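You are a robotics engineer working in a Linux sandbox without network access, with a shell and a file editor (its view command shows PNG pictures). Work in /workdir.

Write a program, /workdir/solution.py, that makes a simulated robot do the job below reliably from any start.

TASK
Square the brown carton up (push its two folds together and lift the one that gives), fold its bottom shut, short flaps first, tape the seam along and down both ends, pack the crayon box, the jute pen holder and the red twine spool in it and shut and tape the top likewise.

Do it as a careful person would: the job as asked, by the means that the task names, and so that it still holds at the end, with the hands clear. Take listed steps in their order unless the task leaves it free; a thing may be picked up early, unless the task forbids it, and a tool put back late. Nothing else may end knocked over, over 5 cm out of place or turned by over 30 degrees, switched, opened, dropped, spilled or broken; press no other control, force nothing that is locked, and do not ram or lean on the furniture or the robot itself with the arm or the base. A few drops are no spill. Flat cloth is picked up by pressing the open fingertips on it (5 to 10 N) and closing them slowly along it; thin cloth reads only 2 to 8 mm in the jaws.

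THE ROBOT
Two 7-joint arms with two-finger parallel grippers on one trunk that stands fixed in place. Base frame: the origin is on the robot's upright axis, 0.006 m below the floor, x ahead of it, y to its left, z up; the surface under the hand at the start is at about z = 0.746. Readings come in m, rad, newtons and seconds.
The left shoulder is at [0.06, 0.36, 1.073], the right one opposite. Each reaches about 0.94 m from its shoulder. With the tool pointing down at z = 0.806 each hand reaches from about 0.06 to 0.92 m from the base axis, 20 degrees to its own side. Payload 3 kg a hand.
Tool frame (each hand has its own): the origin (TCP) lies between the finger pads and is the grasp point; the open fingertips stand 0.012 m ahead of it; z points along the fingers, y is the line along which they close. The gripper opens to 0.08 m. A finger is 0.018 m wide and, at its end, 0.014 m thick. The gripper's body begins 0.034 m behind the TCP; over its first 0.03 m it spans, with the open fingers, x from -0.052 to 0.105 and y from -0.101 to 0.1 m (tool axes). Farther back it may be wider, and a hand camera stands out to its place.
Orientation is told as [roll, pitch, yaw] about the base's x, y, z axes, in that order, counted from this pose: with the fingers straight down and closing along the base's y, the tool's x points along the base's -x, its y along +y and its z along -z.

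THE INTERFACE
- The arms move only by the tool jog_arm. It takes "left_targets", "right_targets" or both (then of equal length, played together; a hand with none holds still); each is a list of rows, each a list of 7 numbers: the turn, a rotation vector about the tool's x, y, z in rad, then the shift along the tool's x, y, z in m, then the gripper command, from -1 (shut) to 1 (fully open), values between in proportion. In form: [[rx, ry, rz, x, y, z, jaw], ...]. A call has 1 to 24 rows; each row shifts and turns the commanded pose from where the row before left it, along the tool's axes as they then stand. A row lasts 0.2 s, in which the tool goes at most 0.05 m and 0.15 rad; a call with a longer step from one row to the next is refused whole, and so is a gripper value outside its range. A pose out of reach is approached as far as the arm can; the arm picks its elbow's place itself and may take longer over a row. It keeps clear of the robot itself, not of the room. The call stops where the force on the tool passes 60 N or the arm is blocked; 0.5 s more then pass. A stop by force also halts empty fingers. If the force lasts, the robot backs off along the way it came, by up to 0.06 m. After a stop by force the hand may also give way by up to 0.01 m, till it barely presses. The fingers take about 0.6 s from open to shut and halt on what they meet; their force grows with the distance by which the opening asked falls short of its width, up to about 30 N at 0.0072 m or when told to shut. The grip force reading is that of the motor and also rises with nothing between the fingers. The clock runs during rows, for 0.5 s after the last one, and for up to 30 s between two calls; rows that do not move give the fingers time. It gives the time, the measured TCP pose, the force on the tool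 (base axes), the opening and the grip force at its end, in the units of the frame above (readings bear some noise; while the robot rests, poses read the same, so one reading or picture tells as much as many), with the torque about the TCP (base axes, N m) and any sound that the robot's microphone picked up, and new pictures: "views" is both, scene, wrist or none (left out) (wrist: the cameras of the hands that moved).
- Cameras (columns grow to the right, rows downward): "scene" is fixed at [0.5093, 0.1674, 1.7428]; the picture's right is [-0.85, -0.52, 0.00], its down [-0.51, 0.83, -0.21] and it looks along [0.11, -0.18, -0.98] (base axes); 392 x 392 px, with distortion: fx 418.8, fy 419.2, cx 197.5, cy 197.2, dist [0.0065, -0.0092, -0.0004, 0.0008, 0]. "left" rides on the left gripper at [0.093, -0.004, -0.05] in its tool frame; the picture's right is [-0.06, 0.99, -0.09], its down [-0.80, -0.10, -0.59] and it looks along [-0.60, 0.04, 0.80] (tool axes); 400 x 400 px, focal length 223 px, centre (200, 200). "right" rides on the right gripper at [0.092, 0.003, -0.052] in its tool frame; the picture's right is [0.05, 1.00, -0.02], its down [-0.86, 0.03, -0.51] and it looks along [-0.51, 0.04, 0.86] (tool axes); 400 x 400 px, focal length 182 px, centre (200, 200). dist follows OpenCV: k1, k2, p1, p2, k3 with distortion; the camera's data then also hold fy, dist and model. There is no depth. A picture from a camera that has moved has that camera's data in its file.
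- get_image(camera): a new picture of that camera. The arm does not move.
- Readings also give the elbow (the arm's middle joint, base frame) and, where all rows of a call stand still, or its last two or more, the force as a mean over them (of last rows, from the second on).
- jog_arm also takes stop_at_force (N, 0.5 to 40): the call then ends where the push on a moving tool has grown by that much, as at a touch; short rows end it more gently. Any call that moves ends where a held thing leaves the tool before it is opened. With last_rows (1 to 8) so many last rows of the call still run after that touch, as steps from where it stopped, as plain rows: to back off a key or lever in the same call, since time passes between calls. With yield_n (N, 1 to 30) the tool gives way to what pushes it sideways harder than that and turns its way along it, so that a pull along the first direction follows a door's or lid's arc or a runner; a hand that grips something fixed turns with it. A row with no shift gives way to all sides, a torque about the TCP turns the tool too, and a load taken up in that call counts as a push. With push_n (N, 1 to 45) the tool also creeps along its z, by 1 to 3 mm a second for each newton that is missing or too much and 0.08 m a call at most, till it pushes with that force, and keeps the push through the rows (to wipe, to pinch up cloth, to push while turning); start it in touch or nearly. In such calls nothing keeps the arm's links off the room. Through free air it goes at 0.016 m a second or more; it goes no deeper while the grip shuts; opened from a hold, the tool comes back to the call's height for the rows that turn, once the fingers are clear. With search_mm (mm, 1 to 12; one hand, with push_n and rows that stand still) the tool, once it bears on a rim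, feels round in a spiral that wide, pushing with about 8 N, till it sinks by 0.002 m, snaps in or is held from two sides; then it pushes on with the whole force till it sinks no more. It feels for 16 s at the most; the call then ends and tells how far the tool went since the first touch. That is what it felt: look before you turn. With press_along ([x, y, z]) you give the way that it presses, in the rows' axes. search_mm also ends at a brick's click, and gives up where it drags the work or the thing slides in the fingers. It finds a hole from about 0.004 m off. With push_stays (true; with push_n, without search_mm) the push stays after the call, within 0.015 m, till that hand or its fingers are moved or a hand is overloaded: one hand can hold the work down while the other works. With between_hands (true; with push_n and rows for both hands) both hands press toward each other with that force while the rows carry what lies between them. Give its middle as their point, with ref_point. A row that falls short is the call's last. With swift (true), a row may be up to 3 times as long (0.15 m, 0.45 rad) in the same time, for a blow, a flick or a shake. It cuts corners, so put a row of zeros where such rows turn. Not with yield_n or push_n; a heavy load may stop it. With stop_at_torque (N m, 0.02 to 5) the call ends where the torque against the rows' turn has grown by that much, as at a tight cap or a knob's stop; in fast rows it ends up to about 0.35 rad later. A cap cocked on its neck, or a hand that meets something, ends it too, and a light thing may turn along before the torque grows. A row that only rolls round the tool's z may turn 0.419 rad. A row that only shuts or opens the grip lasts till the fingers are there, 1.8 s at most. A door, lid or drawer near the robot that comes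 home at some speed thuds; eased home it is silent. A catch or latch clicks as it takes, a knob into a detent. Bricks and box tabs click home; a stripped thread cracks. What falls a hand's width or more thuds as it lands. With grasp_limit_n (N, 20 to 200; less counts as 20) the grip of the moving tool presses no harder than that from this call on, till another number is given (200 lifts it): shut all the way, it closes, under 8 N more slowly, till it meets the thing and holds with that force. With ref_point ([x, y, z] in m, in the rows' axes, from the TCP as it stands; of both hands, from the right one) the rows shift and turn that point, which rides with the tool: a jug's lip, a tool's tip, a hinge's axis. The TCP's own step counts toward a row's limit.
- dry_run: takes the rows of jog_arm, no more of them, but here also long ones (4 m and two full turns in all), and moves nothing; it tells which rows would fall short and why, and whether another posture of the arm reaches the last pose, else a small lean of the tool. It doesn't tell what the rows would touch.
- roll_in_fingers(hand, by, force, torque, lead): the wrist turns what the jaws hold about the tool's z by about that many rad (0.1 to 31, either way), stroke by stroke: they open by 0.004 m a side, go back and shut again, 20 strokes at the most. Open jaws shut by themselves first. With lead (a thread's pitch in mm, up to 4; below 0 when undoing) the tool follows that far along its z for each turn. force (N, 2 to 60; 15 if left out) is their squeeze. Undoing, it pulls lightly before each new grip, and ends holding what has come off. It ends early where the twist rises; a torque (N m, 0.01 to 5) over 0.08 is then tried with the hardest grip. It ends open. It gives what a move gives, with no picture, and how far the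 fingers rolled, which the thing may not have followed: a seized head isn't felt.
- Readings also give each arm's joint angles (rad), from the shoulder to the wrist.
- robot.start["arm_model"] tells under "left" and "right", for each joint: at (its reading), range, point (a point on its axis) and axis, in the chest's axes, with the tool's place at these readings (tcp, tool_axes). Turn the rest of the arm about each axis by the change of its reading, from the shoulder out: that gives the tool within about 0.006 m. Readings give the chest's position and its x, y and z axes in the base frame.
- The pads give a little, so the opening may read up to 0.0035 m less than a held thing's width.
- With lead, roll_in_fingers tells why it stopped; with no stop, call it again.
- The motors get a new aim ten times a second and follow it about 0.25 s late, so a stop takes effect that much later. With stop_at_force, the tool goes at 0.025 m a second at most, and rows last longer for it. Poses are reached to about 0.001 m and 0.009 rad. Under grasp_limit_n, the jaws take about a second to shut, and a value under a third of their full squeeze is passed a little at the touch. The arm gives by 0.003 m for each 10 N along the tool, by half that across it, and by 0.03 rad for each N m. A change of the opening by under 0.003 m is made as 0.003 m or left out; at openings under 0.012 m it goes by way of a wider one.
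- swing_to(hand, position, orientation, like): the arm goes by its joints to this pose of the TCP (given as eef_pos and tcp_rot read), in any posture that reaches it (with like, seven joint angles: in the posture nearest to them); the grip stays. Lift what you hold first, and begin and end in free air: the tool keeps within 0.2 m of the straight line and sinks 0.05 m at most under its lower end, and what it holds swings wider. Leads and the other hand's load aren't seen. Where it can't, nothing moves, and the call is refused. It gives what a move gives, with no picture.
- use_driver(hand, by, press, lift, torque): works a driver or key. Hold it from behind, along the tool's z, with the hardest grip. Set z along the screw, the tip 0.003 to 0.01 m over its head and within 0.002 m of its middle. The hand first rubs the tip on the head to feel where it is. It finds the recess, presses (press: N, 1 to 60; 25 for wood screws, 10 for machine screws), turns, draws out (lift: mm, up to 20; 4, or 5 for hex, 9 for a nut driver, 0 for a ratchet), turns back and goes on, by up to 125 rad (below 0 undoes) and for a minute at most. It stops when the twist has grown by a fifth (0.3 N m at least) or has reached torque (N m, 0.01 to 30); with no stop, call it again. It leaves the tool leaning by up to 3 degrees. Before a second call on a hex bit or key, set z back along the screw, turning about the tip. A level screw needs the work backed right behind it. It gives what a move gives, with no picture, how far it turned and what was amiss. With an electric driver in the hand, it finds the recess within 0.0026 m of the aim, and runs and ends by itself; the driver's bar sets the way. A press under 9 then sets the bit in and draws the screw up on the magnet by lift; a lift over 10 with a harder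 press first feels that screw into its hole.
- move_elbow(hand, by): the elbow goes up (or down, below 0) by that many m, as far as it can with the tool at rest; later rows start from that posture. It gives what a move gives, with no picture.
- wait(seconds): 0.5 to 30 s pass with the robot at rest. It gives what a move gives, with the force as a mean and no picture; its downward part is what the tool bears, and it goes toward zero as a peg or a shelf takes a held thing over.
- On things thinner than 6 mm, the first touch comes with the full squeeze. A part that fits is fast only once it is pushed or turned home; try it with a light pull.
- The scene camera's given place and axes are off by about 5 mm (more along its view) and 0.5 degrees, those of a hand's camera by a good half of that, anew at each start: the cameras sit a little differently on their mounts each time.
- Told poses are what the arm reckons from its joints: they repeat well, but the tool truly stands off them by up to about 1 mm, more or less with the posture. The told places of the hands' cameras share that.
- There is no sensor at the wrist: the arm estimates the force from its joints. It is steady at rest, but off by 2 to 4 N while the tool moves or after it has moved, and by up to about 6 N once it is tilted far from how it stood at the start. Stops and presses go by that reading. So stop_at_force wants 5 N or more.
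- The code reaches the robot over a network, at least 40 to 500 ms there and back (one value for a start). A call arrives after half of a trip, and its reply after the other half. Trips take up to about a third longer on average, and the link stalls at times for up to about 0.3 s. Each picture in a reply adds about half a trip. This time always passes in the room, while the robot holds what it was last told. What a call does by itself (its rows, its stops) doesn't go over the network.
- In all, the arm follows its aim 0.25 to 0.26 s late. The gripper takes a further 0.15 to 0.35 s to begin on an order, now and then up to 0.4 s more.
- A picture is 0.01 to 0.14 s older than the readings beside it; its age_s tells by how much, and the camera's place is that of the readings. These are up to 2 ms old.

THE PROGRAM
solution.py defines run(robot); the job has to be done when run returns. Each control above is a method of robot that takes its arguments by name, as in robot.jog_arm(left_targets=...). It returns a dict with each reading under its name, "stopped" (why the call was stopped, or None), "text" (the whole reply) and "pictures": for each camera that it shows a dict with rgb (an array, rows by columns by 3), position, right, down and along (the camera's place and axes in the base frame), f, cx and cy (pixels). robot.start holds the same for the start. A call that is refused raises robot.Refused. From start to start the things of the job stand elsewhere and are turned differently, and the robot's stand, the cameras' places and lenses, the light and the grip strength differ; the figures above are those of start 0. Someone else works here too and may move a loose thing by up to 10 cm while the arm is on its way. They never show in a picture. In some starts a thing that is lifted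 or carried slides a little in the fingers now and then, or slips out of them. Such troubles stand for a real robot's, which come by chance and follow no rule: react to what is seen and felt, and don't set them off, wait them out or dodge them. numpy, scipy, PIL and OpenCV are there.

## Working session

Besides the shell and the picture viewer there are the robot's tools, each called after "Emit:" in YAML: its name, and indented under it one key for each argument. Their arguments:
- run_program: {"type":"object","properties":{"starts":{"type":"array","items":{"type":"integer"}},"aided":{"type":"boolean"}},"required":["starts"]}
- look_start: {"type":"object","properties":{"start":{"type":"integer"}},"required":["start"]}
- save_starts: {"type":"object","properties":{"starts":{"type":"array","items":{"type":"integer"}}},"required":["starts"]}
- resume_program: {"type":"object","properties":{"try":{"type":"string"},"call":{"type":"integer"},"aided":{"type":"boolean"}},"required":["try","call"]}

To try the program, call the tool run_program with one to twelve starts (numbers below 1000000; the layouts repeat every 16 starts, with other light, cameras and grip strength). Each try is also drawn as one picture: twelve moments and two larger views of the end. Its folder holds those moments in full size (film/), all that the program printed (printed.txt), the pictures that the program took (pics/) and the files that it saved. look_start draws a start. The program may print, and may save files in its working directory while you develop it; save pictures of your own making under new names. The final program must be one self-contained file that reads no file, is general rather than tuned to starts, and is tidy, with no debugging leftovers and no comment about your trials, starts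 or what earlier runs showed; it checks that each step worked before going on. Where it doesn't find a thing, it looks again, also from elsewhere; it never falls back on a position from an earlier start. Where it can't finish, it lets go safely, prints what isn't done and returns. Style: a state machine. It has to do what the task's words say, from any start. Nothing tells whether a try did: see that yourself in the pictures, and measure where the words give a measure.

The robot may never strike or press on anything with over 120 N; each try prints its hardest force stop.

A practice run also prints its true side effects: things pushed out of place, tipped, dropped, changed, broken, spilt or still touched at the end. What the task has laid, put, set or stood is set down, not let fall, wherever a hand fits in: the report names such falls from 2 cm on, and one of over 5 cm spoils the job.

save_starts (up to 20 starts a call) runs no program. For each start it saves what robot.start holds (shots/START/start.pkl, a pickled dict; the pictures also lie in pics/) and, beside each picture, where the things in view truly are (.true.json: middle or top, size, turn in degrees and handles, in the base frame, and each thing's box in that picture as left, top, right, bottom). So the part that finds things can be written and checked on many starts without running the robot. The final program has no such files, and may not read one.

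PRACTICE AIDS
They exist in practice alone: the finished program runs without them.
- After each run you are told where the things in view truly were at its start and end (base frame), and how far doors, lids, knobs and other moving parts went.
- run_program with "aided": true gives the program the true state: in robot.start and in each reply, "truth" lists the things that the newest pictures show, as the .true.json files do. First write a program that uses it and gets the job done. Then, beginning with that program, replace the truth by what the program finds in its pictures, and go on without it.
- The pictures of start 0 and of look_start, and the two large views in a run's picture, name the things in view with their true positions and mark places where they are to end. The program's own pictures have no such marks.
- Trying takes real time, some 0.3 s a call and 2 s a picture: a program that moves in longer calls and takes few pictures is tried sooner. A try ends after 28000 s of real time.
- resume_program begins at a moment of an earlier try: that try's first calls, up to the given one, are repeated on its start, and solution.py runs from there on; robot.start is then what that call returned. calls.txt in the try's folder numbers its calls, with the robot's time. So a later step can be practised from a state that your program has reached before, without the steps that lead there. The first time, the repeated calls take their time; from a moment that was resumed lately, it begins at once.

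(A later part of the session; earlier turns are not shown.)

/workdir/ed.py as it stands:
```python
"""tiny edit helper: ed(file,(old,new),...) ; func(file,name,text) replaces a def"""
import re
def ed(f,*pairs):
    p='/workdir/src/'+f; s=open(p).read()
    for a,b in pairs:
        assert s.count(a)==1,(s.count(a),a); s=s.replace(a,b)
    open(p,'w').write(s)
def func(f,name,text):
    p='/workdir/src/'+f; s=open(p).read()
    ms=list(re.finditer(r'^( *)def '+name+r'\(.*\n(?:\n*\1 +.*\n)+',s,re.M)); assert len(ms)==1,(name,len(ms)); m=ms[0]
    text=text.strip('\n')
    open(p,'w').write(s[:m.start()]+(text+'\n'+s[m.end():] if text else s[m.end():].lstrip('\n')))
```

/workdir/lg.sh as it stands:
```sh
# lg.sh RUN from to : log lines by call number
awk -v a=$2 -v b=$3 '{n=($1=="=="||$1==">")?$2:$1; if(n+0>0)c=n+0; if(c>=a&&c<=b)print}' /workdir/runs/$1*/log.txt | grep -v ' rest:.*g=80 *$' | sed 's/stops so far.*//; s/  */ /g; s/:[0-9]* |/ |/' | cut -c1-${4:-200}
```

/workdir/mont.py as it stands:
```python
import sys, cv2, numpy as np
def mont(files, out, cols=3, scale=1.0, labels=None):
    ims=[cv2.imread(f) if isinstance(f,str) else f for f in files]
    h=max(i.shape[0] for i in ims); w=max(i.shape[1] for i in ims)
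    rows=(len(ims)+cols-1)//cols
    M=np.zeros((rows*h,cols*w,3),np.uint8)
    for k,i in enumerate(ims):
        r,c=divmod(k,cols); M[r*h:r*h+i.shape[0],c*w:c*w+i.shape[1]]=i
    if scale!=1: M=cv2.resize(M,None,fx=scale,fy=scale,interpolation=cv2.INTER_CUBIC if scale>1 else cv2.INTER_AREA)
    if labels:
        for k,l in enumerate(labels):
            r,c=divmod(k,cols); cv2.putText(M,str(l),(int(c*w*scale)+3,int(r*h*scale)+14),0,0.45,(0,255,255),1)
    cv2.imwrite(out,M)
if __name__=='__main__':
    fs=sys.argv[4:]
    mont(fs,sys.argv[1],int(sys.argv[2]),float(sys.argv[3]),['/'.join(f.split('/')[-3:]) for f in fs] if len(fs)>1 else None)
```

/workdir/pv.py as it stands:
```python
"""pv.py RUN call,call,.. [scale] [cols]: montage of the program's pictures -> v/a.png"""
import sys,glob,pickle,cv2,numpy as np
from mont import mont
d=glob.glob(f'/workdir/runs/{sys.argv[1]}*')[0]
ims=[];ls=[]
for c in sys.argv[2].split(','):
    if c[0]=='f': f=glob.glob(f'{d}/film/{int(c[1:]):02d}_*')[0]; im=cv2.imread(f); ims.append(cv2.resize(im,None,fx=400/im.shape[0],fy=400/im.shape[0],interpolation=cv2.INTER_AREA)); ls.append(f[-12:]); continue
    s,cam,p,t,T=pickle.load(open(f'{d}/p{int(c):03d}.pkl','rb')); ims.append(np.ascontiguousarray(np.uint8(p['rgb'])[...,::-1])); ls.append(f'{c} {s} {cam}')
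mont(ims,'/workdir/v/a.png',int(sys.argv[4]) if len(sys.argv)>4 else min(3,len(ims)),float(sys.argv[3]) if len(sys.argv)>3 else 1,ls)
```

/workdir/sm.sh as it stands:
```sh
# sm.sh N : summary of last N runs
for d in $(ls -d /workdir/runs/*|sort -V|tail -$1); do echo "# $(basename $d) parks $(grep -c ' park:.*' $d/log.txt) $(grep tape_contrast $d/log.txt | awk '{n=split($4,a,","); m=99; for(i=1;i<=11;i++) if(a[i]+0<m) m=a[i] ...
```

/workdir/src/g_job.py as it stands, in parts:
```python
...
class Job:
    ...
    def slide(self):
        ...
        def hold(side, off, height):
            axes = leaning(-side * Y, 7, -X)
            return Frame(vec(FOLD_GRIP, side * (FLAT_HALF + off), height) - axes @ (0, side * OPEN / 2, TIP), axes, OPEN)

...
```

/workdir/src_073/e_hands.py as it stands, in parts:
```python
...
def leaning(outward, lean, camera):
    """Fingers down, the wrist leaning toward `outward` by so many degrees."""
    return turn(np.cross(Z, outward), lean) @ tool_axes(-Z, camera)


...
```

Emit:
run_program:
  starts: [8,24,40,9,41,33,34,35]
  aided: true

```text
start 8: the program ran to its end; ended at 273 s after 147 calls; force stops 4, the hardest at 69 N; side effects: none; picture: runs/077_start8/film.png
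truly, at the start (base frame, m): brown carton middle [0.493, -0.445, 0.733], turned -132.0 degrees; crayon box middle [0.751, -0.341, 0.742], turned -10.0 degrees; brown carton inside top [0.458, -0.413, 0.81], turned -132.0 degrees; jute pen holder middle [0.569, -0.279, 0.765], turned 153.0 degrees; red twine spool middle [0.693, -0.146, 0.753], turned 11.0 degrees; brown carton back wall middle [0.392, -0.556, 0.742], turned to 178.0 degrees (shut 90.0, open 0.0); brown carton back bottom flap middle [0.324, -0.494, 0.742], turned to 0.0 degrees (shut 90.0, open 0.0); brown carton right wall middle [0.368, -0.582, 0.735], turned to 2.0 degrees (shut 90.0, open 0.0); brown carton right bottom flap middle [0.304, -0.523, 0.735], turned to -0.0 degrees (shut 90.0, open 0.0); brown carton back top flap middle [0.46, -0.617, 0.742], turned to 0.0 degrees (shut 90.0, open 0.0); brown carton right top flap middle [0.433, -0.64, 0.735], turned to -0.0 degrees (shut 90.0, open 0.0); brown carton front bottom flap middle [0.425, -0.383, 0.733], turned to 0.0 degrees (shut 90.0, open 0.0); brown carton left wall middle [0.516, -0.419, 0.739], turned to 2.0 degrees (shut 90.0, open 0.0); brown carton left bottom flap middle [0.451, -0.36, 0.739], turned to 0.0 degrees (shut 90.0, open 0.0); brown carton front top flap middle [0.56, -0.506, 0.733], turned to 0.0 degrees (shut 90.0, open 0.0); brown carton left top flap middle [0.581, -0.477, 0.739], turned to 0.0 degrees (shut 90.0, open 0.0)
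truly, at the end (base frame, m): crayon box middle [0.804, -0.38, 0.742], turned 140.0 degrees; brown carton inside top [0.449, -0.405, 0.81], turned -128.0 degrees; jute pen holder middle [0.744, -0.233, 0.765], turned 154.0 degrees; red twine spool middle [0.457, -0.753, 0.753], turned 11.0 degrees; brown carton left bottom flap middle [0.439, -0.353, 0.739], turned to 0.0 degrees (shut 90.0, open 0.0); brown carton right bottom flap middle [0.303, -0.526, 0.736], turned to 0.1 degrees (shut 90.0, open 0.0); brown carton front bottom flap middle [0.415, -0.378, 0.733], turned to -0.0 degrees (shut 90.0, open 0.0); brown carton back bottom flap middle [0.322, -0.496, 0.742], turned to 0.0 degrees (shut 90.0, open 0.0); brown carton right wall middle [0.372, -0.58, 0.735], turned to 2.0 degrees (shut 90.0, open 0.0); brown carton back wall middle [0.394, -0.552, 0.742], turned to 178.0 degrees (shut 90.0, open 0.0); brown carton left wall middle [0.508, -0.407, 0.739], turned to 2.0 degrees (shut 90.0, open 0.0); brown carton right top flap middle [0.441, -0.634, 0.735], turned to 0.0 degrees (shut 90.0, open 0.0); red tape gun middle [0.284, -0.792, 0.76], turned -38.0 degrees; brown carton back top flap middle [0.466, -0.609, 0.742], turned to 0.0 degrees (shut 90.0, open 0.0); brown carton left top flap middle [0.577, -0.461, 0.739], turned to 0.0 degrees (shut 90.0, open 0.0); brown carton front top flap middle [0.558, -0.491, 0.733], turned to -0.0 degrees (shut 90.0, open 0.0)
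truly, parts that move: brown carton back wall turns from 90 (shut) to 0 (open) degrees: 178 at the start, 178 to 178 on the way, 178 at the end; brown carton back bottom flap turns from 90 (shut) to 0 (open) degrees: 0 at the start, 0 to 0 on the way, 0 at the end; brown carton right wall turns from 90 (shut) to 0 (open) degrees: 2 at the start, 2 to 2 on the way, 2 at the end; brown carton right bottom flap turns from 90 (shut) to 0 (open) degrees: -0 at the start, -0 to 0.1 on the way, 0.1 at the end; brown carton back top flap turns from 90 (shut) to 0 (open) degrees: 0 at the start, 0 to 0 on the way, 0 at the end; brown carton right top flap turns from 90 (shut) to 0 (open) degrees: -0 at the start, -0 to -0 on the way, 0 at the end; brown carton front bottom flap turns from 90 (shut) to 0 (open) degrees: 0 at the start, 0 to 0 on the way, -0 at the end; brown carton left wall turns from 90 (shut) to 0 (open) degrees: 2 at the start, 2 to 2 on the way, 2 at the end

start 24: the program ran to its end; ended at 219 s after 116 calls; force stops 4, the hardest at 66 N; side effects: none; picture: runs/077_start24/film.png
truly, at the start (base frame, m): brown carton middle [0.493, -0.445, 0.733], turned -132.0 degrees; crayon box middle [0.751, -0.341, 0.742], turned -10.0 degrees; brown carton inside top [0.458, -0.413, 0.81], turned -132.0 degrees; jute pen holder middle [0.569, -0.279, 0.765], turned 153.0 degrees; red twine spool middle [0.693, -0.146, 0.753], turned 11.0 degrees; brown carton back bottom flap middle [0.324, -0.494, 0.742], turned to 0.0 degrees (shut 90.0, open 0.0); brown carton back wall middle [0.392, -0.556, 0.742], turned to 178.0 degrees (shut 90.0, open 0.0); brown carton right bottom flap middle [0.304, -0.523, 0.735], turned to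 -0.0 degrees (shut 90.0, open 0.0); brown carton right wall middle [0.368, -0.582, 0.735], turned to 2.0 degrees (shut 90.0, open 0.0); brown carton back top flap middle [0.46, -0.617, 0.742], turned to 0.0 degrees (shut 90.0, open 0.0); brown carton front bottom flap middle [0.425, -0.383, 0.733], turned to 0.0 degrees (shut 90.0, open 0.0); brown carton right top flap middle [0.433, -0.64, 0.735], turned to -0.0 degrees (shut 90.0, open 0.0); brown carton left bottom flap middle [0.451, -0.36, 0.739], turned to 0.0 degrees (shut 90.0, open 0.0); brown carton left wall middle [0.516, -0.419, 0.739], turned to 2.0 degrees (shut 90.0, open 0.0); brown carton front top flap middle [0.56, -0.506, 0.733], turned to 0.0 degrees (shut 90.0, open 0.0); brown carton left top flap middle [0.581, -0.477, 0.739], turned to 0.0 degrees (shut 90.0, open 0.0)
truly, at the end (base frame, m): crayon box middle [0.824, -0.38, 0.742], turned 140.0 degrees; brown carton inside top [0.447, -0.403, 0.81], turned -127.0 degrees; jute pen holder middle [0.744, -0.236, 0.765], turned 153.0 degrees; red twine spool middle [0.45, -0.753, 0.753], turned 11.0 degrees; brown carton left bottom flap middle [0.436, -0.351, 0.739], turned to 0.0 degrees (shut 90.0, open 0.0); brown carton front bottom flap middle [0.412, -0.377, 0.733], turned to 0.0 degrees (shut 90.0, open 0.0); brown carton right bottom flap middle [0.304, -0.527, 0.736], turned to 0.1 degrees (shut 90.0, open 0.0); brown carton back bottom flap middle [0.322, -0.497, 0.742], turned to 0.0 degrees (shut 90.0, open 0.0); brown carton right wall middle [0.374, -0.58, 0.735], turned to 2.0 degrees (shut 90.0, open 0.0); brown carton back wall middle [0.395, -0.551, 0.742], turned to 178.0 degrees (shut 90.0, open 0.0); brown carton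 left wall middle [0.506, -0.404, 0.739], turned to 2.0 degrees (shut 90.0, open 0.0); brown carton right top flap middle [0.444, -0.632, 0.735], turned to 0.0 degrees (shut 90.0, open 0.0); red tape gun middle [0.284, -0.792, 0.76], turned -38.0 degrees; brown carton back top flap middle [0.468, -0.606, 0.742], turned to 0.0 degrees (shut 90.0, open 0.0); brown carton left top flap middle [0.576, -0.456, 0.739], turned to 0.0 degrees (shut 90.0, open 0.0); brown carton front top flap middle [0.558, -0.486, 0.733], turned to 0.0 degrees (shut 90.0, open 0.0)
truly, parts that move: brown carton back bottom flap turns from 90 (shut) to 0 (open) degrees: 0 at the start, 0 to 0 on the way, 0 at the end; brown carton back wall turns from 90 (shut) to 0 (open) degrees: 178 at the start, 178 to 178 on the way, 178 at the end; brown carton right bottom flap turns from 90 (shut) to 0 (open) degrees: -0 at the start, -0 to 0.1 on the way, 0.1 at the end; brown carton right wall turns from 90 (shut) to 0 (open) degrees: 2 at the start, 2 to 2 on the way, 2 at the end; brown carton back top flap turns from 90 (shut) to 0 (open) degrees: 0 at the start, 0 to 0 on the way, 0 at the end; brown carton front bottom flap turns from 90 (shut) to 0 (open) degrees: 0 at the start, 0 to 0 on the way, 0 at the end; brown carton right top flap turns from 90 (shut) to 0 (open) degrees: -0 at the start, -0 to -0 on the way, 0 at the end; brown carton left bottom flap turns from 90 (shut) to 0 (open) degrees: 0 at the start, 0 to 0 on the way, 0 at the end

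start 40: the program ran to its end; ended at 250 s after 146 calls; force stops 4, the hardest at 69 N; side effects: none; picture: runs/077_start40/film.png
truly, at the start (base frame, m): crayon box middle [0.751, -0.341, 0.742], turned -10.0 degrees; brown carton inside top [0.458, -0.413, 0.81], turned -132.0 degrees; jute pen holder middle [0.569, -0.279, 0.765], turned 153.0 degrees; red twine spool middle [0.693, -0.146, 0.753], turned 11.0 degrees; brown carton back bottom flap middle [0.324, -0.494, 0.742], turned to 0.0 degrees (shut 90.0, open 0.0); brown carton back wall middle [0.392, -0.556, 0.742], turned to 178.0 degrees (shut 90.0, open 0.0); brown carton right bottom flap middle [0.304, -0.523, 0.735], turned to -0.0 degrees (shut 90.0, open 0.0); brown carton right wall middle [0.368, -0.582, 0.735], turned to 2.0 degrees (shut 90.0, open 0.0); brown carton front bottom flap middle [0.425, -0.383, 0.733], turned to 0.0 degrees (shut 90.0, open 0.0); brown carton left bottom flap middle [0.451, -0.36, 0.739], turned to 0.0 degrees (shut 90.0, open 0.0); brown carton left wall middle [0.516, -0.419, 0.739], turned to 2.0 degrees (shut 90.0, open 0.0); brown carton back top flap middle [0.46, -0.617, 0.742], turned to 0.0 degrees (shut 90.0, open 0.0); brown carton front top flap middle [0.56, -0.506, 0.733], turned to 0.0 degrees (shut 90.0, open 0.0); brown carton left top flap middle [0.581, -0.477, 0.739], turned to 0.0 degrees (shut 90.0, open 0.0)
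truly, at the end (base frame, m): crayon box middle [0.763, -0.359, 0.742], turned 125.0 degrees; brown carton inside top [0.441, -0.4, 0.81], turned -125.0 degrees; jute pen holder middle [0.75, -0.226, 0.765], turned 153.0 degrees; red twine spool middle [0.456, -0.747, 0.753], turned 5.0 degrees; brown carton left bottom flap middle [0.429, -0.348, 0.739], turned to 0.0 degrees (shut 90.0, open 0.0); brown carton right bottom flap middle [0.302, -0.528, 0.736], turned to 0.1 degrees (shut 90.0, open 0.0); brown carton front bottom flap middle [0.405, -0.375, 0.733], turned to 0.0 degrees (shut 90.0, open 0.0); brown carton back bottom flap middle [0.319, -0.497, 0.742], turned to 0.0 degrees (shut 90.0, open 0.0); brown carton right wall middle [0.373, -0.579, 0.735], turned to 2.0 degrees (shut 90.0, open 0.0); brown carton back wall middle [0.393, -0.55, 0.742], turned to 178.0 degrees (shut 90.0, open 0.0); brown carton left wall middle [0.5, -0.399, 0.739], turned to 2.0 degrees (shut 90.0, open 0.0); red tape gun middle [0.284, -0.792, 0.76], turned -38.0 degrees; brown carton back top flap middle [0.468, -0.603, 0.742], turned to 0.0 degrees (shut 90.0, open 0.0); brown carton left top flap middle [0.572, -0.449, 0.739], turned to 0.0 degrees (shut 90.0, open 0.0); brown carton front top flap middle [0.554, -0.48, 0.733], turned to 0.0 degrees (shut 90.0, open 0.0)
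truly, parts that move: brown carton back bottom flap turns from 90 (shut) to 0 (open) degrees: 0 at the start, 0 to 0 on the way, 0 at the end; brown carton back wall turns from 90 (shut) to 0 (open) degrees: 178 at the start, 178 to 178 on the way, 178 at the end; brown carton right bottom flap turns from 90 (shut) to 0 (open) degrees: -0 at the start, -0 to 0.1 on the way, 0.1 at the end; brown carton right wall turns from 90 (shut) to 0 (open) degrees: 2 at the start, 2 to 2 on the way, 2 at the end; brown carton front bottom flap turns from 90 (shut) to 0 (open) degrees: 0 at the start, 0 to 0 on the way, 0 at the end; brown carton left bottom flap turns from 90 (shut) to 0 (open) degrees: 0 at the start, 0 to 0 on the way, 0 at the end; brown carton left wall turns from 90 (shut) to 0 (open) degrees: 2 at the start, 2 to 2 on the way, 2 at the end; brown carton back top flap turns from 90 (shut) to 0 (open) degrees: 0 at the start, 0 to 0 on the way, 0 at the end

start 9: the program ran to its end; ended at 182 s after 99 calls; force stops 4, the hardest at 67 N; side effects: none; picture: runs/077_start9/film.png
truly, at the start (base frame, m): brown carton middle [0.494, -0.051, 0.743], turned -87.0 degrees; crayon box middle [0.675, 0.24, 0.754], turned -153.0 degrees; brown carton inside top [0.447, -0.053, 0.82], turned -87.0 degrees; jute pen holder middle [0.54, 0.223, 0.777], turned 162.0 degrees; red twine spool middle [0.486, 0.124, 0.763], turned -13.0 degrees; carton leaflet middle [0.833, -0.125, 0.874], turned -95.0 degrees; brown carton back top flap middle [0.594, -0.195, 0.752], turned to 0.0 degrees (shut 90.0, open 0.0); brown carton front top flap middle [0.585, -0.045, 0.743], turned to 0.0 degrees (shut 90.0, open 0.0); brown carton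 back wall middle [0.503, -0.2, 0.752], turned to 178.0 degrees (shut 90.0, open 0.0); brown carton left top flap middle [0.579, -0.01, 0.75], turned to 0.0 degrees (shut 90.0, open 0.0); brown carton right wall middle [0.505, -0.236, 0.746], turned to 2.0 degrees (shut 90.0, open 0.0); brown carton left wall middle [0.492, -0.016, 0.75], turned to 2.0 degrees (shut 90.0, open 0.0); brown carton back bottom flap middle [0.412, -0.206, 0.752], turned to 0.0 degrees (shut 90.0, open 0.0); red tape gun middle [0.536, -0.422, 0.77], turned 64.0 degrees; brown carton right bottom flap middle [0.417, -0.24, 0.746], turned to -0.0 degrees (shut 90.0, open 0.0); brown carton front bottom flap middle [0.403, -0.056, 0.743], turned to 0.0 degrees (shut 90.0, open 0.0)
truly, at the end (base frame, m): crayon box middle [0.675, 0.24, 0.754], turned -153.0 degrees; brown carton inside top [0.448, -0.054, 0.82], turned -86.0 degrees; jute pen holder middle [0.616, 0.364, 0.777], turned 162.0 degrees; red twine spool middle [0.656, 0.104, 0.763], turned -14.0 degrees; brown carton left bottom flap middle [0.406, -0.022, 0.749], turned to 0.2 degrees (shut 90.0, open 0.0); brown carton back bottom flap middle [0.415, -0.207, 0.752], turned to 0.0 degrees (shut 90.0, open 0.0); brown carton right bottom flap middle [0.421, -0.242, 0.746], turned to 0.0 degrees (shut 90.0, open 0.0); brown carton front bottom flap middle [0.404, -0.058, 0.743], turned to 0.0 degrees (shut 90.0, open 0.0); brown carton left wall middle [0.493, -0.016, 0.75], turned to 2.0 degrees (shut 90.0, open 0.0); brown carton back wall middle [0.506, -0.201, 0.752], turned to 178.0 degrees (shut 90.0, open 0.0); brown carton right wall middle [0.508, -0.236, 0.746], turned to 2.0 degrees (shut 90.0, open 0.0); brown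 carton left top flap middle [0.58, -0.01, 0.75], turned to 0.0 degrees (shut 90.0, open 0.0); brown carton right top flap middle [0.595, -0.23, 0.746], turned to 0.0 degrees (shut 90.0, open 0.0); brown carton front top flap middle [0.586, -0.045, 0.743], turned to 0.0 degrees (shut 90.0, open 0.0); brown carton back top flap middle [0.597, -0.194, 0.752], turned to -0.0 degrees (shut 90.0, open 0.0); red tape gun middle [0.562, -0.473, 0.77], turned 20.0 degrees
truly, parts that move: brown carton back top flap turns from 90 (shut) to 0 (open) degrees: 0 at the start, 0 to 0 on the way, -0 at the end; brown carton front top flap turns from 90 (shut) to 0 (open) degrees: 0 at the start, 0 to 0 on the way, 0 at the end; brown carton back wall turns from 90 (shut) to 0 (open) degrees: 178 at the start, 178 to 178 on the way, 178 at the end; brown carton left top flap turns from 90 (shut) to 0 (open) degrees: 0 at the start, 0 to 0 on the way, 0 at the end; brown carton right wall turns from 90 (shut) to 0 (open) degrees: 2 at the start, 2 to 2 on the way, 2 at the end; brown carton left wall turns from 90 (shut) to 0 (open) degrees: 2 at the start, 2 to 2 on the way, 2 at the end; brown carton back bottom flap turns from 90 (shut) to 0 (open) degrees: 0 at the start, 0 to 0 on the way, 0 at the end; brown carton right bottom flap turns from 90 (shut) to 0 (open) degrees: -0 at the start, -0 to -0 on the way, 0 at the end

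start 41: the program ran to its end; ended at 172 s after 107 calls; force stops 4, the hardest at 64 N; side effects: none; picture: runs/077_start41/film.png
truly, at the start (base frame, m): brown carton middle [0.494, -0.051, 0.743], turned -87.0 degrees; crayon box middle [0.675, 0.24, 0.754], turned -153.0 degrees; brown carton inside top [0.447, -0.053, 0.82], turned -87.0 degrees; jute pen holder middle [0.54, 0.223, 0.777], turned 162.0 degrees; red twine spool middle [0.486, 0.124, 0.763], turned -13.0 degrees; carton leaflet middle [0.833, -0.125, 0.874], turned -95.0 degrees; brown carton back top flap middle [0.594, -0.195, 0.752], turned to 0.0 degrees (shut 90.0, open 0.0); brown carton right top flap middle [0.592, -0.23, 0.746], turned to -0.0 degrees (shut 90.0, open 0.0); brown carton back wall middle [0.503, -0.2, 0.752], turned to 178.0 degrees (shut 90.0, open 0.0); brown carton right wall middle [0.505, -0.236, 0.746], turned to 2.0 degrees (shut 90.0, open 0.0); red tape gun middle [0.536, -0.422, 0.77], turned 64.0 degrees; brown carton front top flap middle [0.585, -0.045, 0.743], turned to 0.0 degrees (shut 90.0, open 0.0); brown carton left top flap middle [0.579, -0.01, 0.75], turned to 0.0 degrees (shut 90.0, open 0.0); brown carton back bottom flap middle [0.412, -0.206, 0.752], turned to 0.0 degrees (shut 90.0, open 0.0); brown carton right bottom flap middle [0.417, -0.24, 0.746], turned to -0.0 degrees (shut 90.0, open 0.0); brown carton left wall middle [0.492, -0.016, 0.75], turned to 2.0 degrees (shut 90.0, open 0.0)
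truly, at the end (base frame, m): crayon box middle [0.675, 0.24, 0.754], turned -153.0 degrees; brown carton inside top [0.456, -0.059, 0.82], turned -87.0 degrees; jute pen holder middle [0.614, 0.362, 0.777], turned 165.0 degrees; red twine spool middle [0.654, 0.106, 0.763], turned -14.0 degrees; brown carton left bottom flap middle [0.414, -0.026, 0.749], turned to 0.1 degrees (shut 90.0, open 0.0); brown carton back bottom flap middle [0.418, -0.211, 0.752], turned to 0.0 degrees (shut 90.0, open 0.0); brown carton right bottom flap middle [0.424, -0.246, 0.746], turned to 0.0 degrees (shut 90.0, open 0.0); brown carton front bottom flap middle [0.411, -0.061, 0.743], turned to 0.1 degrees (shut 90.0, open 0.0); brown carton left wall middle [0.501, -0.022, 0.75], turned to 2.0 degrees (shut 90.0, open 0.0); brown carton back wall middle [0.51, -0.206, 0.752], turned to 178.0 degrees (shut 90.0, open 0.0); brown carton right wall middle [0.511, -0.242, 0.746], turned to 2.0 degrees (shut 90.0, open 0.0); brown carton left top flap middle [0.588, -0.017, 0.75], turned to 0.0 degrees (shut 90.0, open 0.0); brown carton right top flap middle [0.599, -0.237, 0.746], turned to 0.0 degrees (shut 90.0, open 0.0); brown carton back top flap middle [0.601, -0.202, 0.752], turned to 0.0 degrees (shut 90.0, open 0.0); brown carton front top flap middle [0.594, -0.052, 0.743], turned to 0.0 degrees (shut 90.0, open 0.0); red tape gun middle [0.579, -0.464, 0.77], turned -10.0 degrees
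truly, parts that move: brown carton back top flap turns from 90 (shut) to 0 (open) degrees: 0 at the start, 0 to 0 on the way, 0 at the end; brown carton right top flap turns from 90 (shut) to 0 (open) degrees: -0 at the start, -0 to -0 on the way, 0 at the end; brown carton back wall turns from 90 (shut) to 0 (open) degrees: 178 at the start, 178 to 178 on the way, 178 at the end; brown carton right wall turns from 90 (shut) to 0 (open) degrees: 2 at the start, 2 to 2 on the way, 2 at the end; brown carton front top flap turns from 90 (shut) to 0 (open) degrees: 0 at the start, 0 to 0 on the way, 0 at the end; brown carton left top flap turns from 90 (shut) to 0 (open) degrees: 0 at the start, 0 to 0 on the way, 0 at the end; brown carton back bottom flap turns from 90 (shut) to 0 (open) degrees: 0 at the start, 0 to 0 on the way, 0 at the end; brown carton right bottom flap turns from 90 (shut) to 0 (open) degrees: -0 at the start, -0 to -0 on the way, 0 at the end

start 33: the program ran to its end; ended at 188 s after 111 calls; force stops 6, the hardest at 73 N; side effects: none; picture: runs/077_start33/film.png
truly, at the start (base frame, m): brown carton middle [0.614, 0.016, 0.749], turned -86.0 degrees; crayon box middle [0.757, 0.284, 0.76], turned -97.0 degrees; brown carton inside top [0.567, 0.013, 0.825], turned -86.0 degrees; jute pen holder middle [0.503, 0.285, 0.783], turned 88.0 degrees; red twine spool middle [0.667, 0.366, 0.768], turned -141.0 degrees; brown carton back wall middle [0.625, -0.133, 0.758], turned to 178.0 degrees (shut 90.0, open 0.0); brown carton right wall middle [0.627, -0.168, 0.751], turned to 2.0 degrees (shut 90.0, open 0.0); brown carton back bottom flap middle [0.534, -0.14, 0.758], turned to 0.0 degrees (shut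 90.0, open 0.0); brown carton back top flap middle [0.716, -0.127, 0.758], turned to 0.0 degrees (shut 90.0, open 0.0); brown carton right bottom flap middle [0.54, -0.174, 0.751], turned to -0.0 degrees (shut 90.0, open 0.0); brown carton right top flap middle [0.714, -0.162, 0.751], turned to -0.0 degrees (shut 90.0, open 0.0); red tape gun middle [0.602, -0.341, 0.776], turned -38.0 degrees; brown carton front bottom flap middle [0.523, 0.01, 0.749], turned to 0.0 degrees (shut 90.0, open 0.0); brown carton left wall middle [0.611, 0.051, 0.755], turned to 2.0 degrees (shut 90.0, open 0.0); brown carton front top flap middle [0.705, 0.023, 0.749], turned to 0.0 degrees (shut 90.0, open 0.0); brown carton left bottom flap middle [0.524, 0.045, 0.755], turned to 0.0 degrees (shut 90.0, open 0.0)
truly, at the end (base frame, m): crayon box middle [0.757, 0.284, 0.76], turned -97.0 degrees; brown carton inside top [0.512, 0.034, 0.825], turned -93.0 degrees; red twine spool middle [0.667, 0.366, 0.768], turned -141.0 degrees; brown carton left bottom flap middle [0.473, 0.071, 0.755], turned to 0.3 degrees (shut 90.0, open 0.0); brown carton back bottom flap middle [0.46, -0.114, 0.758], turned to -0.3 degrees (shut 90.0, open 0.0); brown carton right bottom flap middle [0.462, -0.149, 0.752], turned to 0.6 degrees (shut 90.0, open 0.0); brown carton front bottom flap middle [0.468, 0.036, 0.749], turned to 0.0 degrees (shut 90.0, open 0.0); brown carton right wall middle [0.549, -0.153, 0.751], turned to 2.0 degrees (shut 90.0, open 0.0); brown carton back wall middle [0.551, -0.118, 0.758], turned to 178.0 degrees (shut 90.0, open 0.0); brown carton left wall middle [0.561, 0.067, 0.755], turned to 2.0 degrees (shut 90.0, open 0.0); brown carton right top flap middle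 [0.637, -0.158, 0.751], turned to -0.0 degrees (shut 90.0, open 0.0); brown carton back top flap middle [0.642, -0.123, 0.758], turned to 0.0 degrees (shut 90.0, open 0.0); brown carton left top flap middle [0.648, 0.062, 0.755], turned to 0.0 degrees (shut 90.0, open 0.0); brown carton front top flap middle [0.65, 0.027, 0.749], turned to 0.0 degrees (shut 90.0, open 0.0); red tape gun middle [0.578, -0.395, 0.776], turned -40.0 degrees
truly, parts that move: brown carton back wall turns from 90 (shut) to 0 (open) degrees: 178 at the start, 178 to 178 on the way, 178 at the end; brown carton right wall turns from 90 (shut) to 0 (open) degrees: 2 at the start, 2 to 2 on the way, 2 at the end; brown carton back bottom flap turns from 90 (shut) to 0 (open) degrees: 0 at the start, -0.3 to 0 on the way, -0.3 at the end; brown carton back top flap turns from 90 (shut) to 0 (open) degrees: 0 at the start, 0 to 0 on the way, 0 at the end; brown carton right bottom flap turns from 90 (shut) to 0 (open) degrees: -0 at the start, -0 to 0.6 on the way, 0.6 at the end; brown carton right top flap turns from 90 (shut) to 0 (open) degrees: -0 at the start, -0 to -0 on the way, -0 at the end; brown carton front bottom flap turns from 90 (shut) to 0 (open) degrees: 0 at the start, 0 to 0.8 on the way, 0 at the end; brown carton left wall turns from 90 (shut) to 0 (open) degrees: 2 at the start, 2 to 2 on the way, 2 at the end

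start 34: the program ran to its end; ended at 155 s after 99 calls; force stops 4, the hardest at 66 N; side effects: none; picture: runs/077_start34/film.png
truly, at the start (base frame, m): brown carton middle [0.585, -0.027, 0.739], turned -109.0 degrees; crayon box middle [0.727, 0.206, 0.749], turned -14.0 degrees; brown carton inside top [0.54, -0.012, 0.815], turned -109.0 degrees; jute pen holder middle [0.499, 0.183, 0.771], turned -106.0 degrees; red twine spool middle [0.597, 0.231, 0.759], turned -38.0 degrees; brown carton back top flap middle [0.623, -0.198, 0.748], turned to 0.0 degrees (shut 90.0, open 0.0); brown carton right top flap middle [0.608, -0.23, 0.741], turned to -0.0 degrees (shut 90.0, open 0.0); brown carton back wall middle [0.536, -0.169, 0.748], turned to 178.0 degrees (shut 90.0, open 0.0); brown carton right wall middle [0.525, -0.202, 0.741], turned to 2.0 degrees (shut 90.0, open 0.0); brown carton front top flap middle [0.671, -0.057, 0.739], turned to 0.0 degrees (shut 90.0, open 0.0); carton leaflet middle [0.928, -0.128, 0.87], turned -97.0 degrees; brown carton left top flap middle [0.679, -0.022, 0.745], turned to 0.0 degrees (shut 90.0, open 0.0); red tape gun middle [0.556, -0.422, 0.766], turned -11.0 degrees; brown carton back bottom flap middle [0.45, -0.14, 0.748], turned to 0.0 degrees (shut 90.0, open 0.0); brown carton right bottom flap middle [0.442, -0.174, 0.741], turned to -0.0 degrees (shut 90.0, open 0.0); brown carton left wall middle [0.596, 0.006, 0.745], turned to 2.0 degrees (shut 90.0, open 0.0)
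truly, at the end (base frame, m): crayon box middle [0.738, 0.255, 0.749], turned -14.0 degrees; brown carton inside top [0.541, -0.014, 0.815], turned -108.0 degrees; jute pen holder middle [0.69, 0.362, 0.771], turned -106.0 degrees; brown carton left bottom flap middle [0.513, 0.032, 0.745], turned to 0.2 degrees (shut 90.0, open 0.0); brown carton right bottom flap middle [0.445, -0.177, 0.741], turned to 0.0 degrees (shut 90.0, open 0.0); brown carton back bottom flap middle [0.452, -0.142, 0.748], turned to 0.0 degrees (shut 90.0, open 0.0); brown carton front bottom flap middle [0.499, 0.0, 0.739], turned to 0.1 degrees (shut 90.0, open 0.0); brown carton right wall middle [0.528, -0.204, 0.741], turned to 2.0 degrees (shut 90.0, open 0.0); brown carton back wall middle [0.539, -0.171, 0.748], turned to 178.0 degrees (shut 90.0, open 0.0); brown carton left wall middle [0.597, 0.005, 0.745], turned to 2.0 degrees (shut 90.0, open 0.0); brown carton right top flap middle [0.611, -0.231, 0.741], turned to -0.0 degrees (shut 90.0, open 0.0); brown carton back top flap middle [0.626, -0.199, 0.748], turned to 0.0 degrees (shut 90.0, open 0.0); brown carton left top flap middle [0.68, -0.022, 0.745], turned to 0.0 degrees (shut 90.0, open 0.0); red tape gun middle [0.556, -0.422, 0.766], turned -11.0 degrees; brown carton front top flap middle [0.672, -0.057, 0.739], turned to 0.0 degrees (shut 90.0, open 0.0)
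truly, parts that move: brown carton back top flap turns from 90 (shut) to 0 (open) degrees: 0 at the start, 0 to 0 on the way, 0 at the end; brown carton right top flap turns from 90 (shut) to 0 (open) degrees: -0 at the start, -0 to -0 on the way, -0 at the end; brown carton back wall turns from 90 (shut) to 0 (open) degrees: 178 at the start, 178 to 178 on the way, 178 at the end; brown carton right wall turns from 90 (shut) to 0 (open) degrees: 2 at the start, 2 to 2 on the way, 2 at the end; brown carton front top flap turns from 90 (shut) to 0 (open) degrees: 0 at the start, 0 to 0 on the way, 0 at the end; brown carton left top flap turns from 90 (shut) to 0 (open) degrees: 0 at the start, 0 to 0 on the way, 0 at the end; brown carton back bottom flap turns from 90 (shut) to 0 (open) degrees: 0 at the start, 0 to 0 on the way, 0 at the end; brown carton right bottom flap turns from 90 (shut) to 0 (open) degrees: -0 at the start, -0 to -0 on the way, 0 at the end

start 35: the program ran to its end; ended at 121 s after 71 calls; force stops 4, the hardest at 65 N; side effects: none; picture: runs/077_start35/film.png
truly, at the start (base frame, m): brown carton middle [0.631, 0.188, 0.739], turned -56.0 degrees; crayon box middle [0.754, 0.366, 0.748], turned -105.0 degrees; brown carton inside top [0.592, 0.161, 0.815], turned -56.0 degrees; jute pen holder middle [0.522, 0.391, 0.77], turned -63.0 degrees; red twine spool middle [0.594, 0.473, 0.758], turned 173.0 degrees; brown carton back bottom flap middle [0.64, 0.012, 0.748], turned to 0.0 degrees (shut 90.0, open 0.0); brown carton right bottom flap middle [0.663, -0.014, 0.741], turned to -0.0 degrees (shut 90.0, open 0.0); brown carton back wall middle [0.715, 0.064, 0.748], turned to 178.0 degrees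 (shut 90.0, open 0.0); brown carton front bottom flap middle [0.555, 0.136, 0.739], turned to 0.0 degrees (shut 90.0, open 0.0); brown carton back top flap middle [0.791, 0.116, 0.748], turned to 0.0 degrees (shut 90.0, open 0.0); brown carton left bottom flap middle [0.539, 0.167, 0.745], turned to 0.0 degrees (shut 90.0, open 0.0); red tape gun middle [0.72, -0.248, 0.766], turned -38.0 degrees; brown carton left wall middle [0.611, 0.217, 0.745], turned to 2.0 degrees (shut 90.0, open 0.0); brown carton front top flap middle [0.706, 0.239, 0.739], turned to 0.0 degrees (shut 90.0, open 0.0); carton leaflet middle [0.999, -0.005, 0.869], turned -78.0 degrees; brown carton left top flap middle [0.683, 0.266, 0.745], turned to 0.0 degrees (shut 90.0, open 0.0)
truly, at the end (base frame, m): brown carton middle [0.626, 0.19, 0.739], turned -54.0 degrees; crayon box middle [0.754, 0.366, 0.748], turned -105.0 degrees; brown carton inside top [0.588, 0.162, 0.815], turned -54.0 degrees; jute pen holder middle [0.522, 0.391, 0.77], turned -63.0 degrees; red twine spool middle [0.594, 0.473, 0.758], turned 173.0 degrees; brown carton left bottom flap middle [0.535, 0.167, 0.745], turned to 0.2 degrees (shut 90.0, open 0.0); brown carton back bottom flap middle [0.64, 0.015, 0.748], turned to 0.0 degrees (shut 90.0, open 0.0); brown carton right bottom flap middle [0.664, -0.011, 0.741], turned to 0.0 degrees (shut 90.0, open 0.0); brown carton left wall middle [0.605, 0.218, 0.745], turned to 2.0 degrees (shut 90.0, open 0.0); brown carton front bottom flap middle [0.552, 0.136, 0.739], turned to 0.1 degrees (shut 90.0, open 0.0); brown carton back wall middle [0.714, 0.069, 0.748], turned to 178.0 degrees (shut 90.0, open 0.0); brown carton left top flap middle [0.676,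 0.27, 0.745], turned to 0.0 degrees (shut 90.0, open 0.0); brown carton front top flap middle [0.7, 0.244, 0.739], turned to 0.0 degrees (shut 90.0, open 0.0); brown carton back top flap middle [0.788, 0.122, 0.748], turned to 0.0 degrees (shut 90.0, open 0.0); red tape gun middle [0.78, -0.334, 0.766], turned -30.0 degrees
truly, parts that move: brown carton back bottom flap turns from 90 (shut) to 0 (open) degrees: 0 at the start, 0 to 0 on the way, 0 at the end; brown carton right bottom flap turns from 90 (shut) to 0 (open) degrees: -0 at the start, -0 to -0 on the way, 0 at the end; brown carton back wall turns from 90 (shut) to 0 (open) degrees: 178 at the start, 178 to 178 on the way, 178 at the end; brown carton front bottom flap turns from 90 (shut) to 0 (open) degrees: 0 at the start, 0 to 0.1 on the way, 0.1 at the end; brown carton back top flap turns from 90 (shut) to 0 (open) degrees: 0 at the start, 0 to 0 on the way, 0 at the end; brown carton left bottom flap turns from 90 (shut) to 0 (open) degrees: 0 at the start, 0 to 0.2 on the way, 0.2 at the end; brown carton left wall turns from 90 (shut) to 0 (open) degrees: 2 at the start, 2 to 2 on the way, 2 at the end; brown carton front top flap turns from 90 (shut) to 0 (open) degrees: 0 at the start, 0 to 0 on the way, 0 at the end
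```

```bash
cd /workdir && bash sm.sh 8; bash lg.sh 077_start35 28 45 260
```

```text
# 077_start8 parks 3  snaps 0
    50 !! make_room: the fingers met something on the way down to the crayon box
    63 !! make_room: the fingers met something on the way down to the crayon box
    76 !! make_room: the fingers met something on the way down to the crayon box
    103 !! slide: stopped in row 8 (right hand): the force on the tool passed its limit at 64 N (the readings are from after the s
    116 !! slide: stopped in row 8 (right hand): the force on the tool passed its limit at 68 N (the readings are from after the s
    129 !! slide: stopped in row 8 (right hand): the force on the tool passed its limit at 69 N (the readings are from after the s
    142 !! slide: stopped in row 7 (right hand): the force on the tool passed its limit at 64 N (the readings are from after the s
    147 !! Not done: squaring the carton, shutting and taping the bottom, packing the crayon box, packing the twine spool, packing
# 077_start9 parks 3  snaps 0
    62 !! slide: stopped in row 8 (right hand): the force on the tool passed its limit at 64 N (the readings are from after the st
    73 !! slide: stopped in row 8 (right hand): the force on the tool passed its limit at 64 N (the readings are from after the st
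    84 !! slide: stopped in row 8 (right hand): the force on the tool passed its limit at 67 N (the readings are from after the st
    95 !! slide: stopped in row 8 (right hand): the force on the tool passed its limit at 64 N (the readings are from after the st
    99 !! Not done: squaring the carton, shutting and taping the bottom, packing the crayon box, packing the twine spool, packing 
# 077_start24 parks 3  snaps 0
    72 !! slide: stopped in row 7 (right hand): the force on the tool passed its limit at 66 N (the readings are from after the st
    85 !! slide: stopped in row 8 (right hand): the force on the tool passed its limit at 65 N (the readings are from after the st
    98 !! slide: stopped in row 8 (right hand): the force on the tool passed its limit at 65 N (the readings are from after the st
    111 !! slide: stopped in row 7 (right hand): the force on the tool passed its limit at 64 N (the readings are from after the s
    116 !! Not done: squaring the carton, shutting and taping the bottom, packing the crayon box, packing the twine spool, packing
# 077_start33 parks 2  snaps 0
    56 !! slide: stopped in row 8 (right hand): the force on the tool passed its limit at 60 N (the readings are from after the st
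    75 !! slide: stopped in row 8 (left hand): the force on the tool passed its limit at 60 N (the readings are from after the sto
    86 !! slide: stopped in row 8 (right hand): the force on the tool passed its limit at 60 N (the readings are from after the st
    106 !! slide: stopped in row 7 (right hand): the force on the tool passed its limit at 62 N (the readings are from after the s
    111 !! Not done: squaring the carton, shutting and taping the bottom, packing the crayon box, packing the twine spool, packing
# 077_start34 parks 3  snaps 0
    62 !! slide: stopped in row 8 (right hand): the force on the tool passed its limit at 64 N (the readings are from after the st
    73 !! slide: stopped in row 8 (right hand): the force on the tool passed its limit at 66 N (the readings are from after the st
    84 !! slide: stopped in row 8 (right hand): the force on the tool passed its limit at 66 N (the readings are from after the st
    95 !! slide: stopped in row 8 (right hand): the force on the tool passed its limit at 63 N (the readings are from after the st
    99 !! Not done: squaring the carton, shutting and taping the bottom, packing the crayon box, packing the twine spool, packing 
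# 077_start35 parks 1  snaps 0
    34 !! slide: stopped in row 8 (left hand): the force on the tool passed its limit at 64 N (the readings are from after the sto
    45 !! slide: stopped in row 8 (left hand): the force on the tool passed its limit at 63 N (the readings are from after the sto
    56 !! slide: stopped in row 8 (left hand): the force on the tool passed its limit at 64 N (the readings are from after the sto
    67 !! slide: stopped in row 8 (left hand): the force on the tool passed its limit at 65 N (the readings are from after the sto
    71 !! Not done: squaring the carton, shutting and taping the bottom, packing the crayon box, packing the twine spool, packing 
# 077_start40 parks 4  snaps 0
    37 !! make_room: stopped in row 5 (right hand): the held thing left the tool
    85 !! make_room: stopped in row 24 (right hand): the held thing left the tool
    102 !! slide: stopped in row 7 (right hand): the force on the tool passed its limit at 68 N (the readings are from after the s
    115 !! slide: stopped in row 7 (right hand): the force on the tool passed its limit at 69 N (the readings are from after the s
    128 !! slide: stopped in row 7 (right hand): the force on the tool passed its limit at 63 N (the readings are from after the s
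    141 !! slide: stopped in row 7 (right hand): the force on the tool passed its limit at 66 N (the readings are from after the s
    146 !! Not done: squaring the carton, shutting and taping the bottom, packing the crayon box, packing the twine spool, packing
# 077_start41 parks 3  snaps 0
    70 !! slide: stopped in row 8 (right hand): the force on the tool passed its limit at 64 N (the readings are from after the st
    81 !! slide: stopped in row 8 (right hand): the force on the tool passed its limit at 64 N (the readings are from after the st
    92 !! slide: stopped in row 8 (right hand): the force on the tool passed its limit at 64 N (the readings are from after the st
    103 !! slide: stopped in row 8 (right hand): the force on the tool passed its limit at 62 N (the readings are from after the s
    107 !! Not done: squaring the carton, shutting and taping the bottom, packing the crayon box, packing the twine spool, packing
 > 32 see_flat 673,122,737/34.2
 33 slide | l 554,225,770 F=1,1,2 g=80 | r 725,-26,770 F=0,0,0 g=80 
 34 slide | l 556,225,763 e=-5,10,16 r=3 F=-3,4,6 g=80 | r 728,-25,766 e=10,-10,19 r=2 F=1,-2,2 g=80 row 8 (left hand): passed its limit at 64 N (the readings ar 
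!! slide: stopped in row 8 (left hand): the force on the tool passed its limit at 64 N (the readings are from after the stop); the commanded pose is now the measured one
 35 retrace | l 555,224,767 F=0,2,0 g=80 | r 725,-25,768 F=1,-3,2 g=80 
 36 retrace | l 508,228,1035 e=2,-3,-2 r=1 F=0,0,2 g=80 | r 593,-58,1034 e=-2,4,-3 r=1 F=1,0,0 g=80 
 37 let_go | l 508,228,1035 e=2,-4,-2 r=1 F=1,0,2 g=80 
 38 let_go | r 593,-58,1035 e=-2,4,-2 r=1 F=0,0,1 g=80 
== 38 recover t=71 LW=2
== 38 make_room t=71 LW=2
== 38 slide t=71 LW=2
 > 43 see_flat 672,124,737/34.2
 44 slide | l 553,226,769 F=1,-1,2 g=80 | r 724,-24,770 F=0,-1,1 g=80 
 45 slide | l 556,226,763 e=-5,10,15 r=3 F=-3,5,8 g=79 | r 727,-24,766 e=10,-10,19 r=2 F=0,-4,5 g=80 row 8 (left hand): passed its limit at 63 N (the readings ar 
!! slide: stopped in row 8 (left hand): the force on the tool passed its limit at 63 N (the readings are from after the stop); the commanded pose is now the measured one
```

```bash
cd /workdir && grep -n "def slide" -A32 src_073/g_job.py
```

```text
138:    def slide(self):
139-        """The hands that reach the flat carton press on it and slide it to where it is squared."""
140-        room = self.room
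141-        if self.see_flat() > 0.02:
142-            return self.make_room
143-        if room.flat.distance(room.squaring) < 0.012 and abs(room.flat.yaw - room.squaring.yaw) < 3:
144-            return self.square
145-        stretch = {hand: room.stretch(hand, room.flat.at(0, side * 0.11, 0.22)) for hand, side in HANDS.items()}
146-        used = list(HANDS) if max(stretch.values()) < 0.77 else [min(HANDS, key=stretch.get)]
147-
148-        def on(*stations):
149-            return {hand: [Frame(place.at(0, HANDS[hand] * 0.11 * (len(used) - 1), TIP + height),
150-                                 tool_axes(-Z, HANDS[hand] * place.left), 0.07) for place, height in stations] for hand in used}
151-
152-        if len(used) == 1:
153-            self.stand_back()
154-        self.hands.move(on((room.flat, 0.15), (room.flat, 0.03)))
155-        self.hands.move(on((room.flat, 0.005)), step=0.005)
156-        self.hands.move(on(*((place, 0.005) for place in room.flat.way_to(room.squaring)), (room.squaring, 0.1)),
157-                        step=0.015, spin=0.08)
158-        room.flat = room.squaring
159-        return self.slide
160-
161-    # Picking and placing
162-
163-    def hand_clearance(self, pose, thing):
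164-        centres, radii = hand_balls(pose)
165-        room = self.room.clearance(centres, thing)
166-        if self.carton:
167-            room = np.minimum(room, self.carton.distance(centres))
168-        return min(*(room - radii), self.room.wrist_room(pose.at(z=-WRIST)))
169-
170-    def choose_grip(self, thing, grips):
```

```bash
cd /workdir && python3 - <<'E'
from ed import *
ed('g_job.py',("axes = leaning(-side * Y, 7, -X)","axes = leaning(side * Y, 7, -X)"))
E
bash lg.sh 077_start8 40 64 230; bash lg.sh 077_start8 84 92 230
```

```text
 40 put | r 457,-754,766 e=3,-1,4 r=0 F=-1,1,1 g=51 row 8 (right hand): changed by as much as was asked; the com spool:457,-753,753/11
 41 put | r 456,-754,766 F=-1,1,1 g=65 
 42 put | r 456,-754,966 F=1,2,0 g=65 
== 42 make_room t=89 LW=2
 43 make_way | l 350,270,1080 F=0,-1,0 g=80 
 45 approach | r 746,-343,971 F=2,1,2 g=72 
 46 approach | r 746,-343,881 F=2,2,1 g=72 
 > 47 find crayon box 0.47 750,-341,731/-10.3
 > 47 find crayon box 0.47 750,-341,731/-10.3
 > 47 polish 750,-341,731/-9.9 [50. 25.5 24. ]
 48 approach | r 749,-340,801 F=0,3,0 g=72 
 > 49 find crayon box 0.42 749,-341,731/-9.9
 > 49 find crayon box 0.42 749,-341,731/-9.9
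 > 49 polish 749,-341,731/-9.8 [50.3 25.5 22.4]
 50 take | r 749,-341,762 e=0,0,11 r=0 F=1,1,2 g=72 row 12 (right hand): changed by as much as was asked; the co 
!! make_room: the fingers met something on the way down to the crayon box
 51 retrace | r 748,-341,801 F=0,1,2 g=72 
 52 retrace | r 745,-341,881 F=0,2,2 g=72 
 53 retrace | r 746,-340,971 F=0,1,1 g=72 
 54 let_go | l 350,270,1080 F=0,0,0 g=80 
 55 let_go | r 747,-341,1026 F=0,0,1 g=72 
== 55 recover t=110 LW=2
== 55 make_room t=110 LW=2
 56 make_way | l 350,270,1080 F=0,0,0 g=80 
 58 approach | r 749,-340,969 F=2,2,1 g=72 
 59 approach | r 748,-340,879 F=1,0,0 g=72 
 > 60 find crayon box 0.48 750,-341,731/-9.8
 > 60 find crayon box 0.48 750,-341,731/-9.8
 > 60 polish 749,-341,731/-10.2 [50.1 25.7 24.1]
 61 approach | r 748,-340,800 F=1,1,2 g=72 
 > 62 find crayon box 0.40 749,-341,731/-10.2
 > 62 find crayon box 0.40 749,-341,731/-10.2
 > 62 polish 750,-341,731/-10.2 [50.1 25.4 22.4]
 63 take | r 749,-341,762 e=0,0,12 r=0 F=0,1,2 g=72 row 12 (right hand): changed by as much as was asked; the co 
!! make_room: the fingers met something on the way down to the crayon box
 64 retrace | r 749,-340,799 F=0,1,2 g=72 
 84 approach | r 751,-340,969 F=1,1,1 g=72 
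 85 approach | r 750,-341,880 F=-1,1,2 g=72 
 > 86 find crayon box 0.48 750,-341,731/-10.1
 > 86 find crayon box 0.48 750,-341,731/-10.1
 > 86 polish 750,-340,731/-9.8 [50.1 25.5 24. ]
 87 approach | r 750,-341,800 F=0,2,2 g=72 
 > 88 find crayon box 0.43 749,-341,731/-9.8
 > 88 find crayon box 0.43 749,-341,731/-9.8
 > 88 polish 749,-341,731/-9.9 [50.2 25.6 22.4]
 89 take | r 749,-341,750 F=1,1,2 g=72 holder:744,-233,765/154
 90 take | r 749,-342,750 F=1,2,2 g=50 
 91 park | r 807,-381,834 F=0,2,-2 g=50 box:805,-379,827/140/t1
 92 put | r 806,-381,769 F=0,1,0 g=50 box:804,-380,762/140/t1
```

```bash
cd /workdir && bash lg.sh 077_start8 15 40 200 | grep -v find; python3 pv.py 077_start8 47,49,88 1.2
```

```text
 16 approach | r 567,-280,1013 F=-1,1,1 g=78 
 17 approach | r 568,-280,923 F=-1,3,0 g=78 
 > 18 polish 567,-279,731/-38.1 [25.1 66.2]
 19 approach | r 568,-281,843 F=0,1,1 g=78 
 > 20 polish 568,-280,731/-35.3 [25.2 65.9]
 21 take | r 569,-281,794 F=1,1,0 g=78 
 22 take | r 569,-281,794 F=1,1,0 g=52 
 23 park | r 748,-240,814 F=1,1,2 g=52 holder:749,-239,785/153
 24 put | r 748,-240,813 F=1,1,2 g=52 
 25 put | r 748,-240,794 e=1,-2,3 r=0 F=-1,1,6 g=52 holder:749,-238,765/153
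 26 put | r 748,-240,791 F=0,2,2 g=67 
 27 put | r 749,-241,991 F=1,2,1 g=67 
== 27 make_room t=60 LW=2
 28 make_way | l 350,271,1080 F=0,0,0 g=80 
 30 approach | r 694,-148,986 F=0,1,1 g=72 
 31 approach | r 695,-147,896 F=0,1,0 g=72 
 > 32 polish 692,-145,731/-31.9 [24.6 43.2]
 33 approach | r 693,-147,816 F=0,1,0 g=72 
 > 34 polish 692,-145,731/-38.4 [25.7 43.5]
 35 take | r 694,-147,766 F=0,1,0 g=72 
 36 take | r 694,-147,766 F=0,1,0 g=51 
 38 park | r 457,-754,849 e=3,-1,0 r=0 F=1,2,-1 g=51 spool:457,-753,836/11 leaflet:720,-707,864/-129
 39 put | r 456,-754,784 F=1,2,0 g=51 spool:456,-754,772/11
 40 put | r 457,-754,766 e=3,-1,4 r=0 F=-1,1,1 g=51 row 8 (right hand): changed by as much as was asked; the com spool:457,-753,753/11
```

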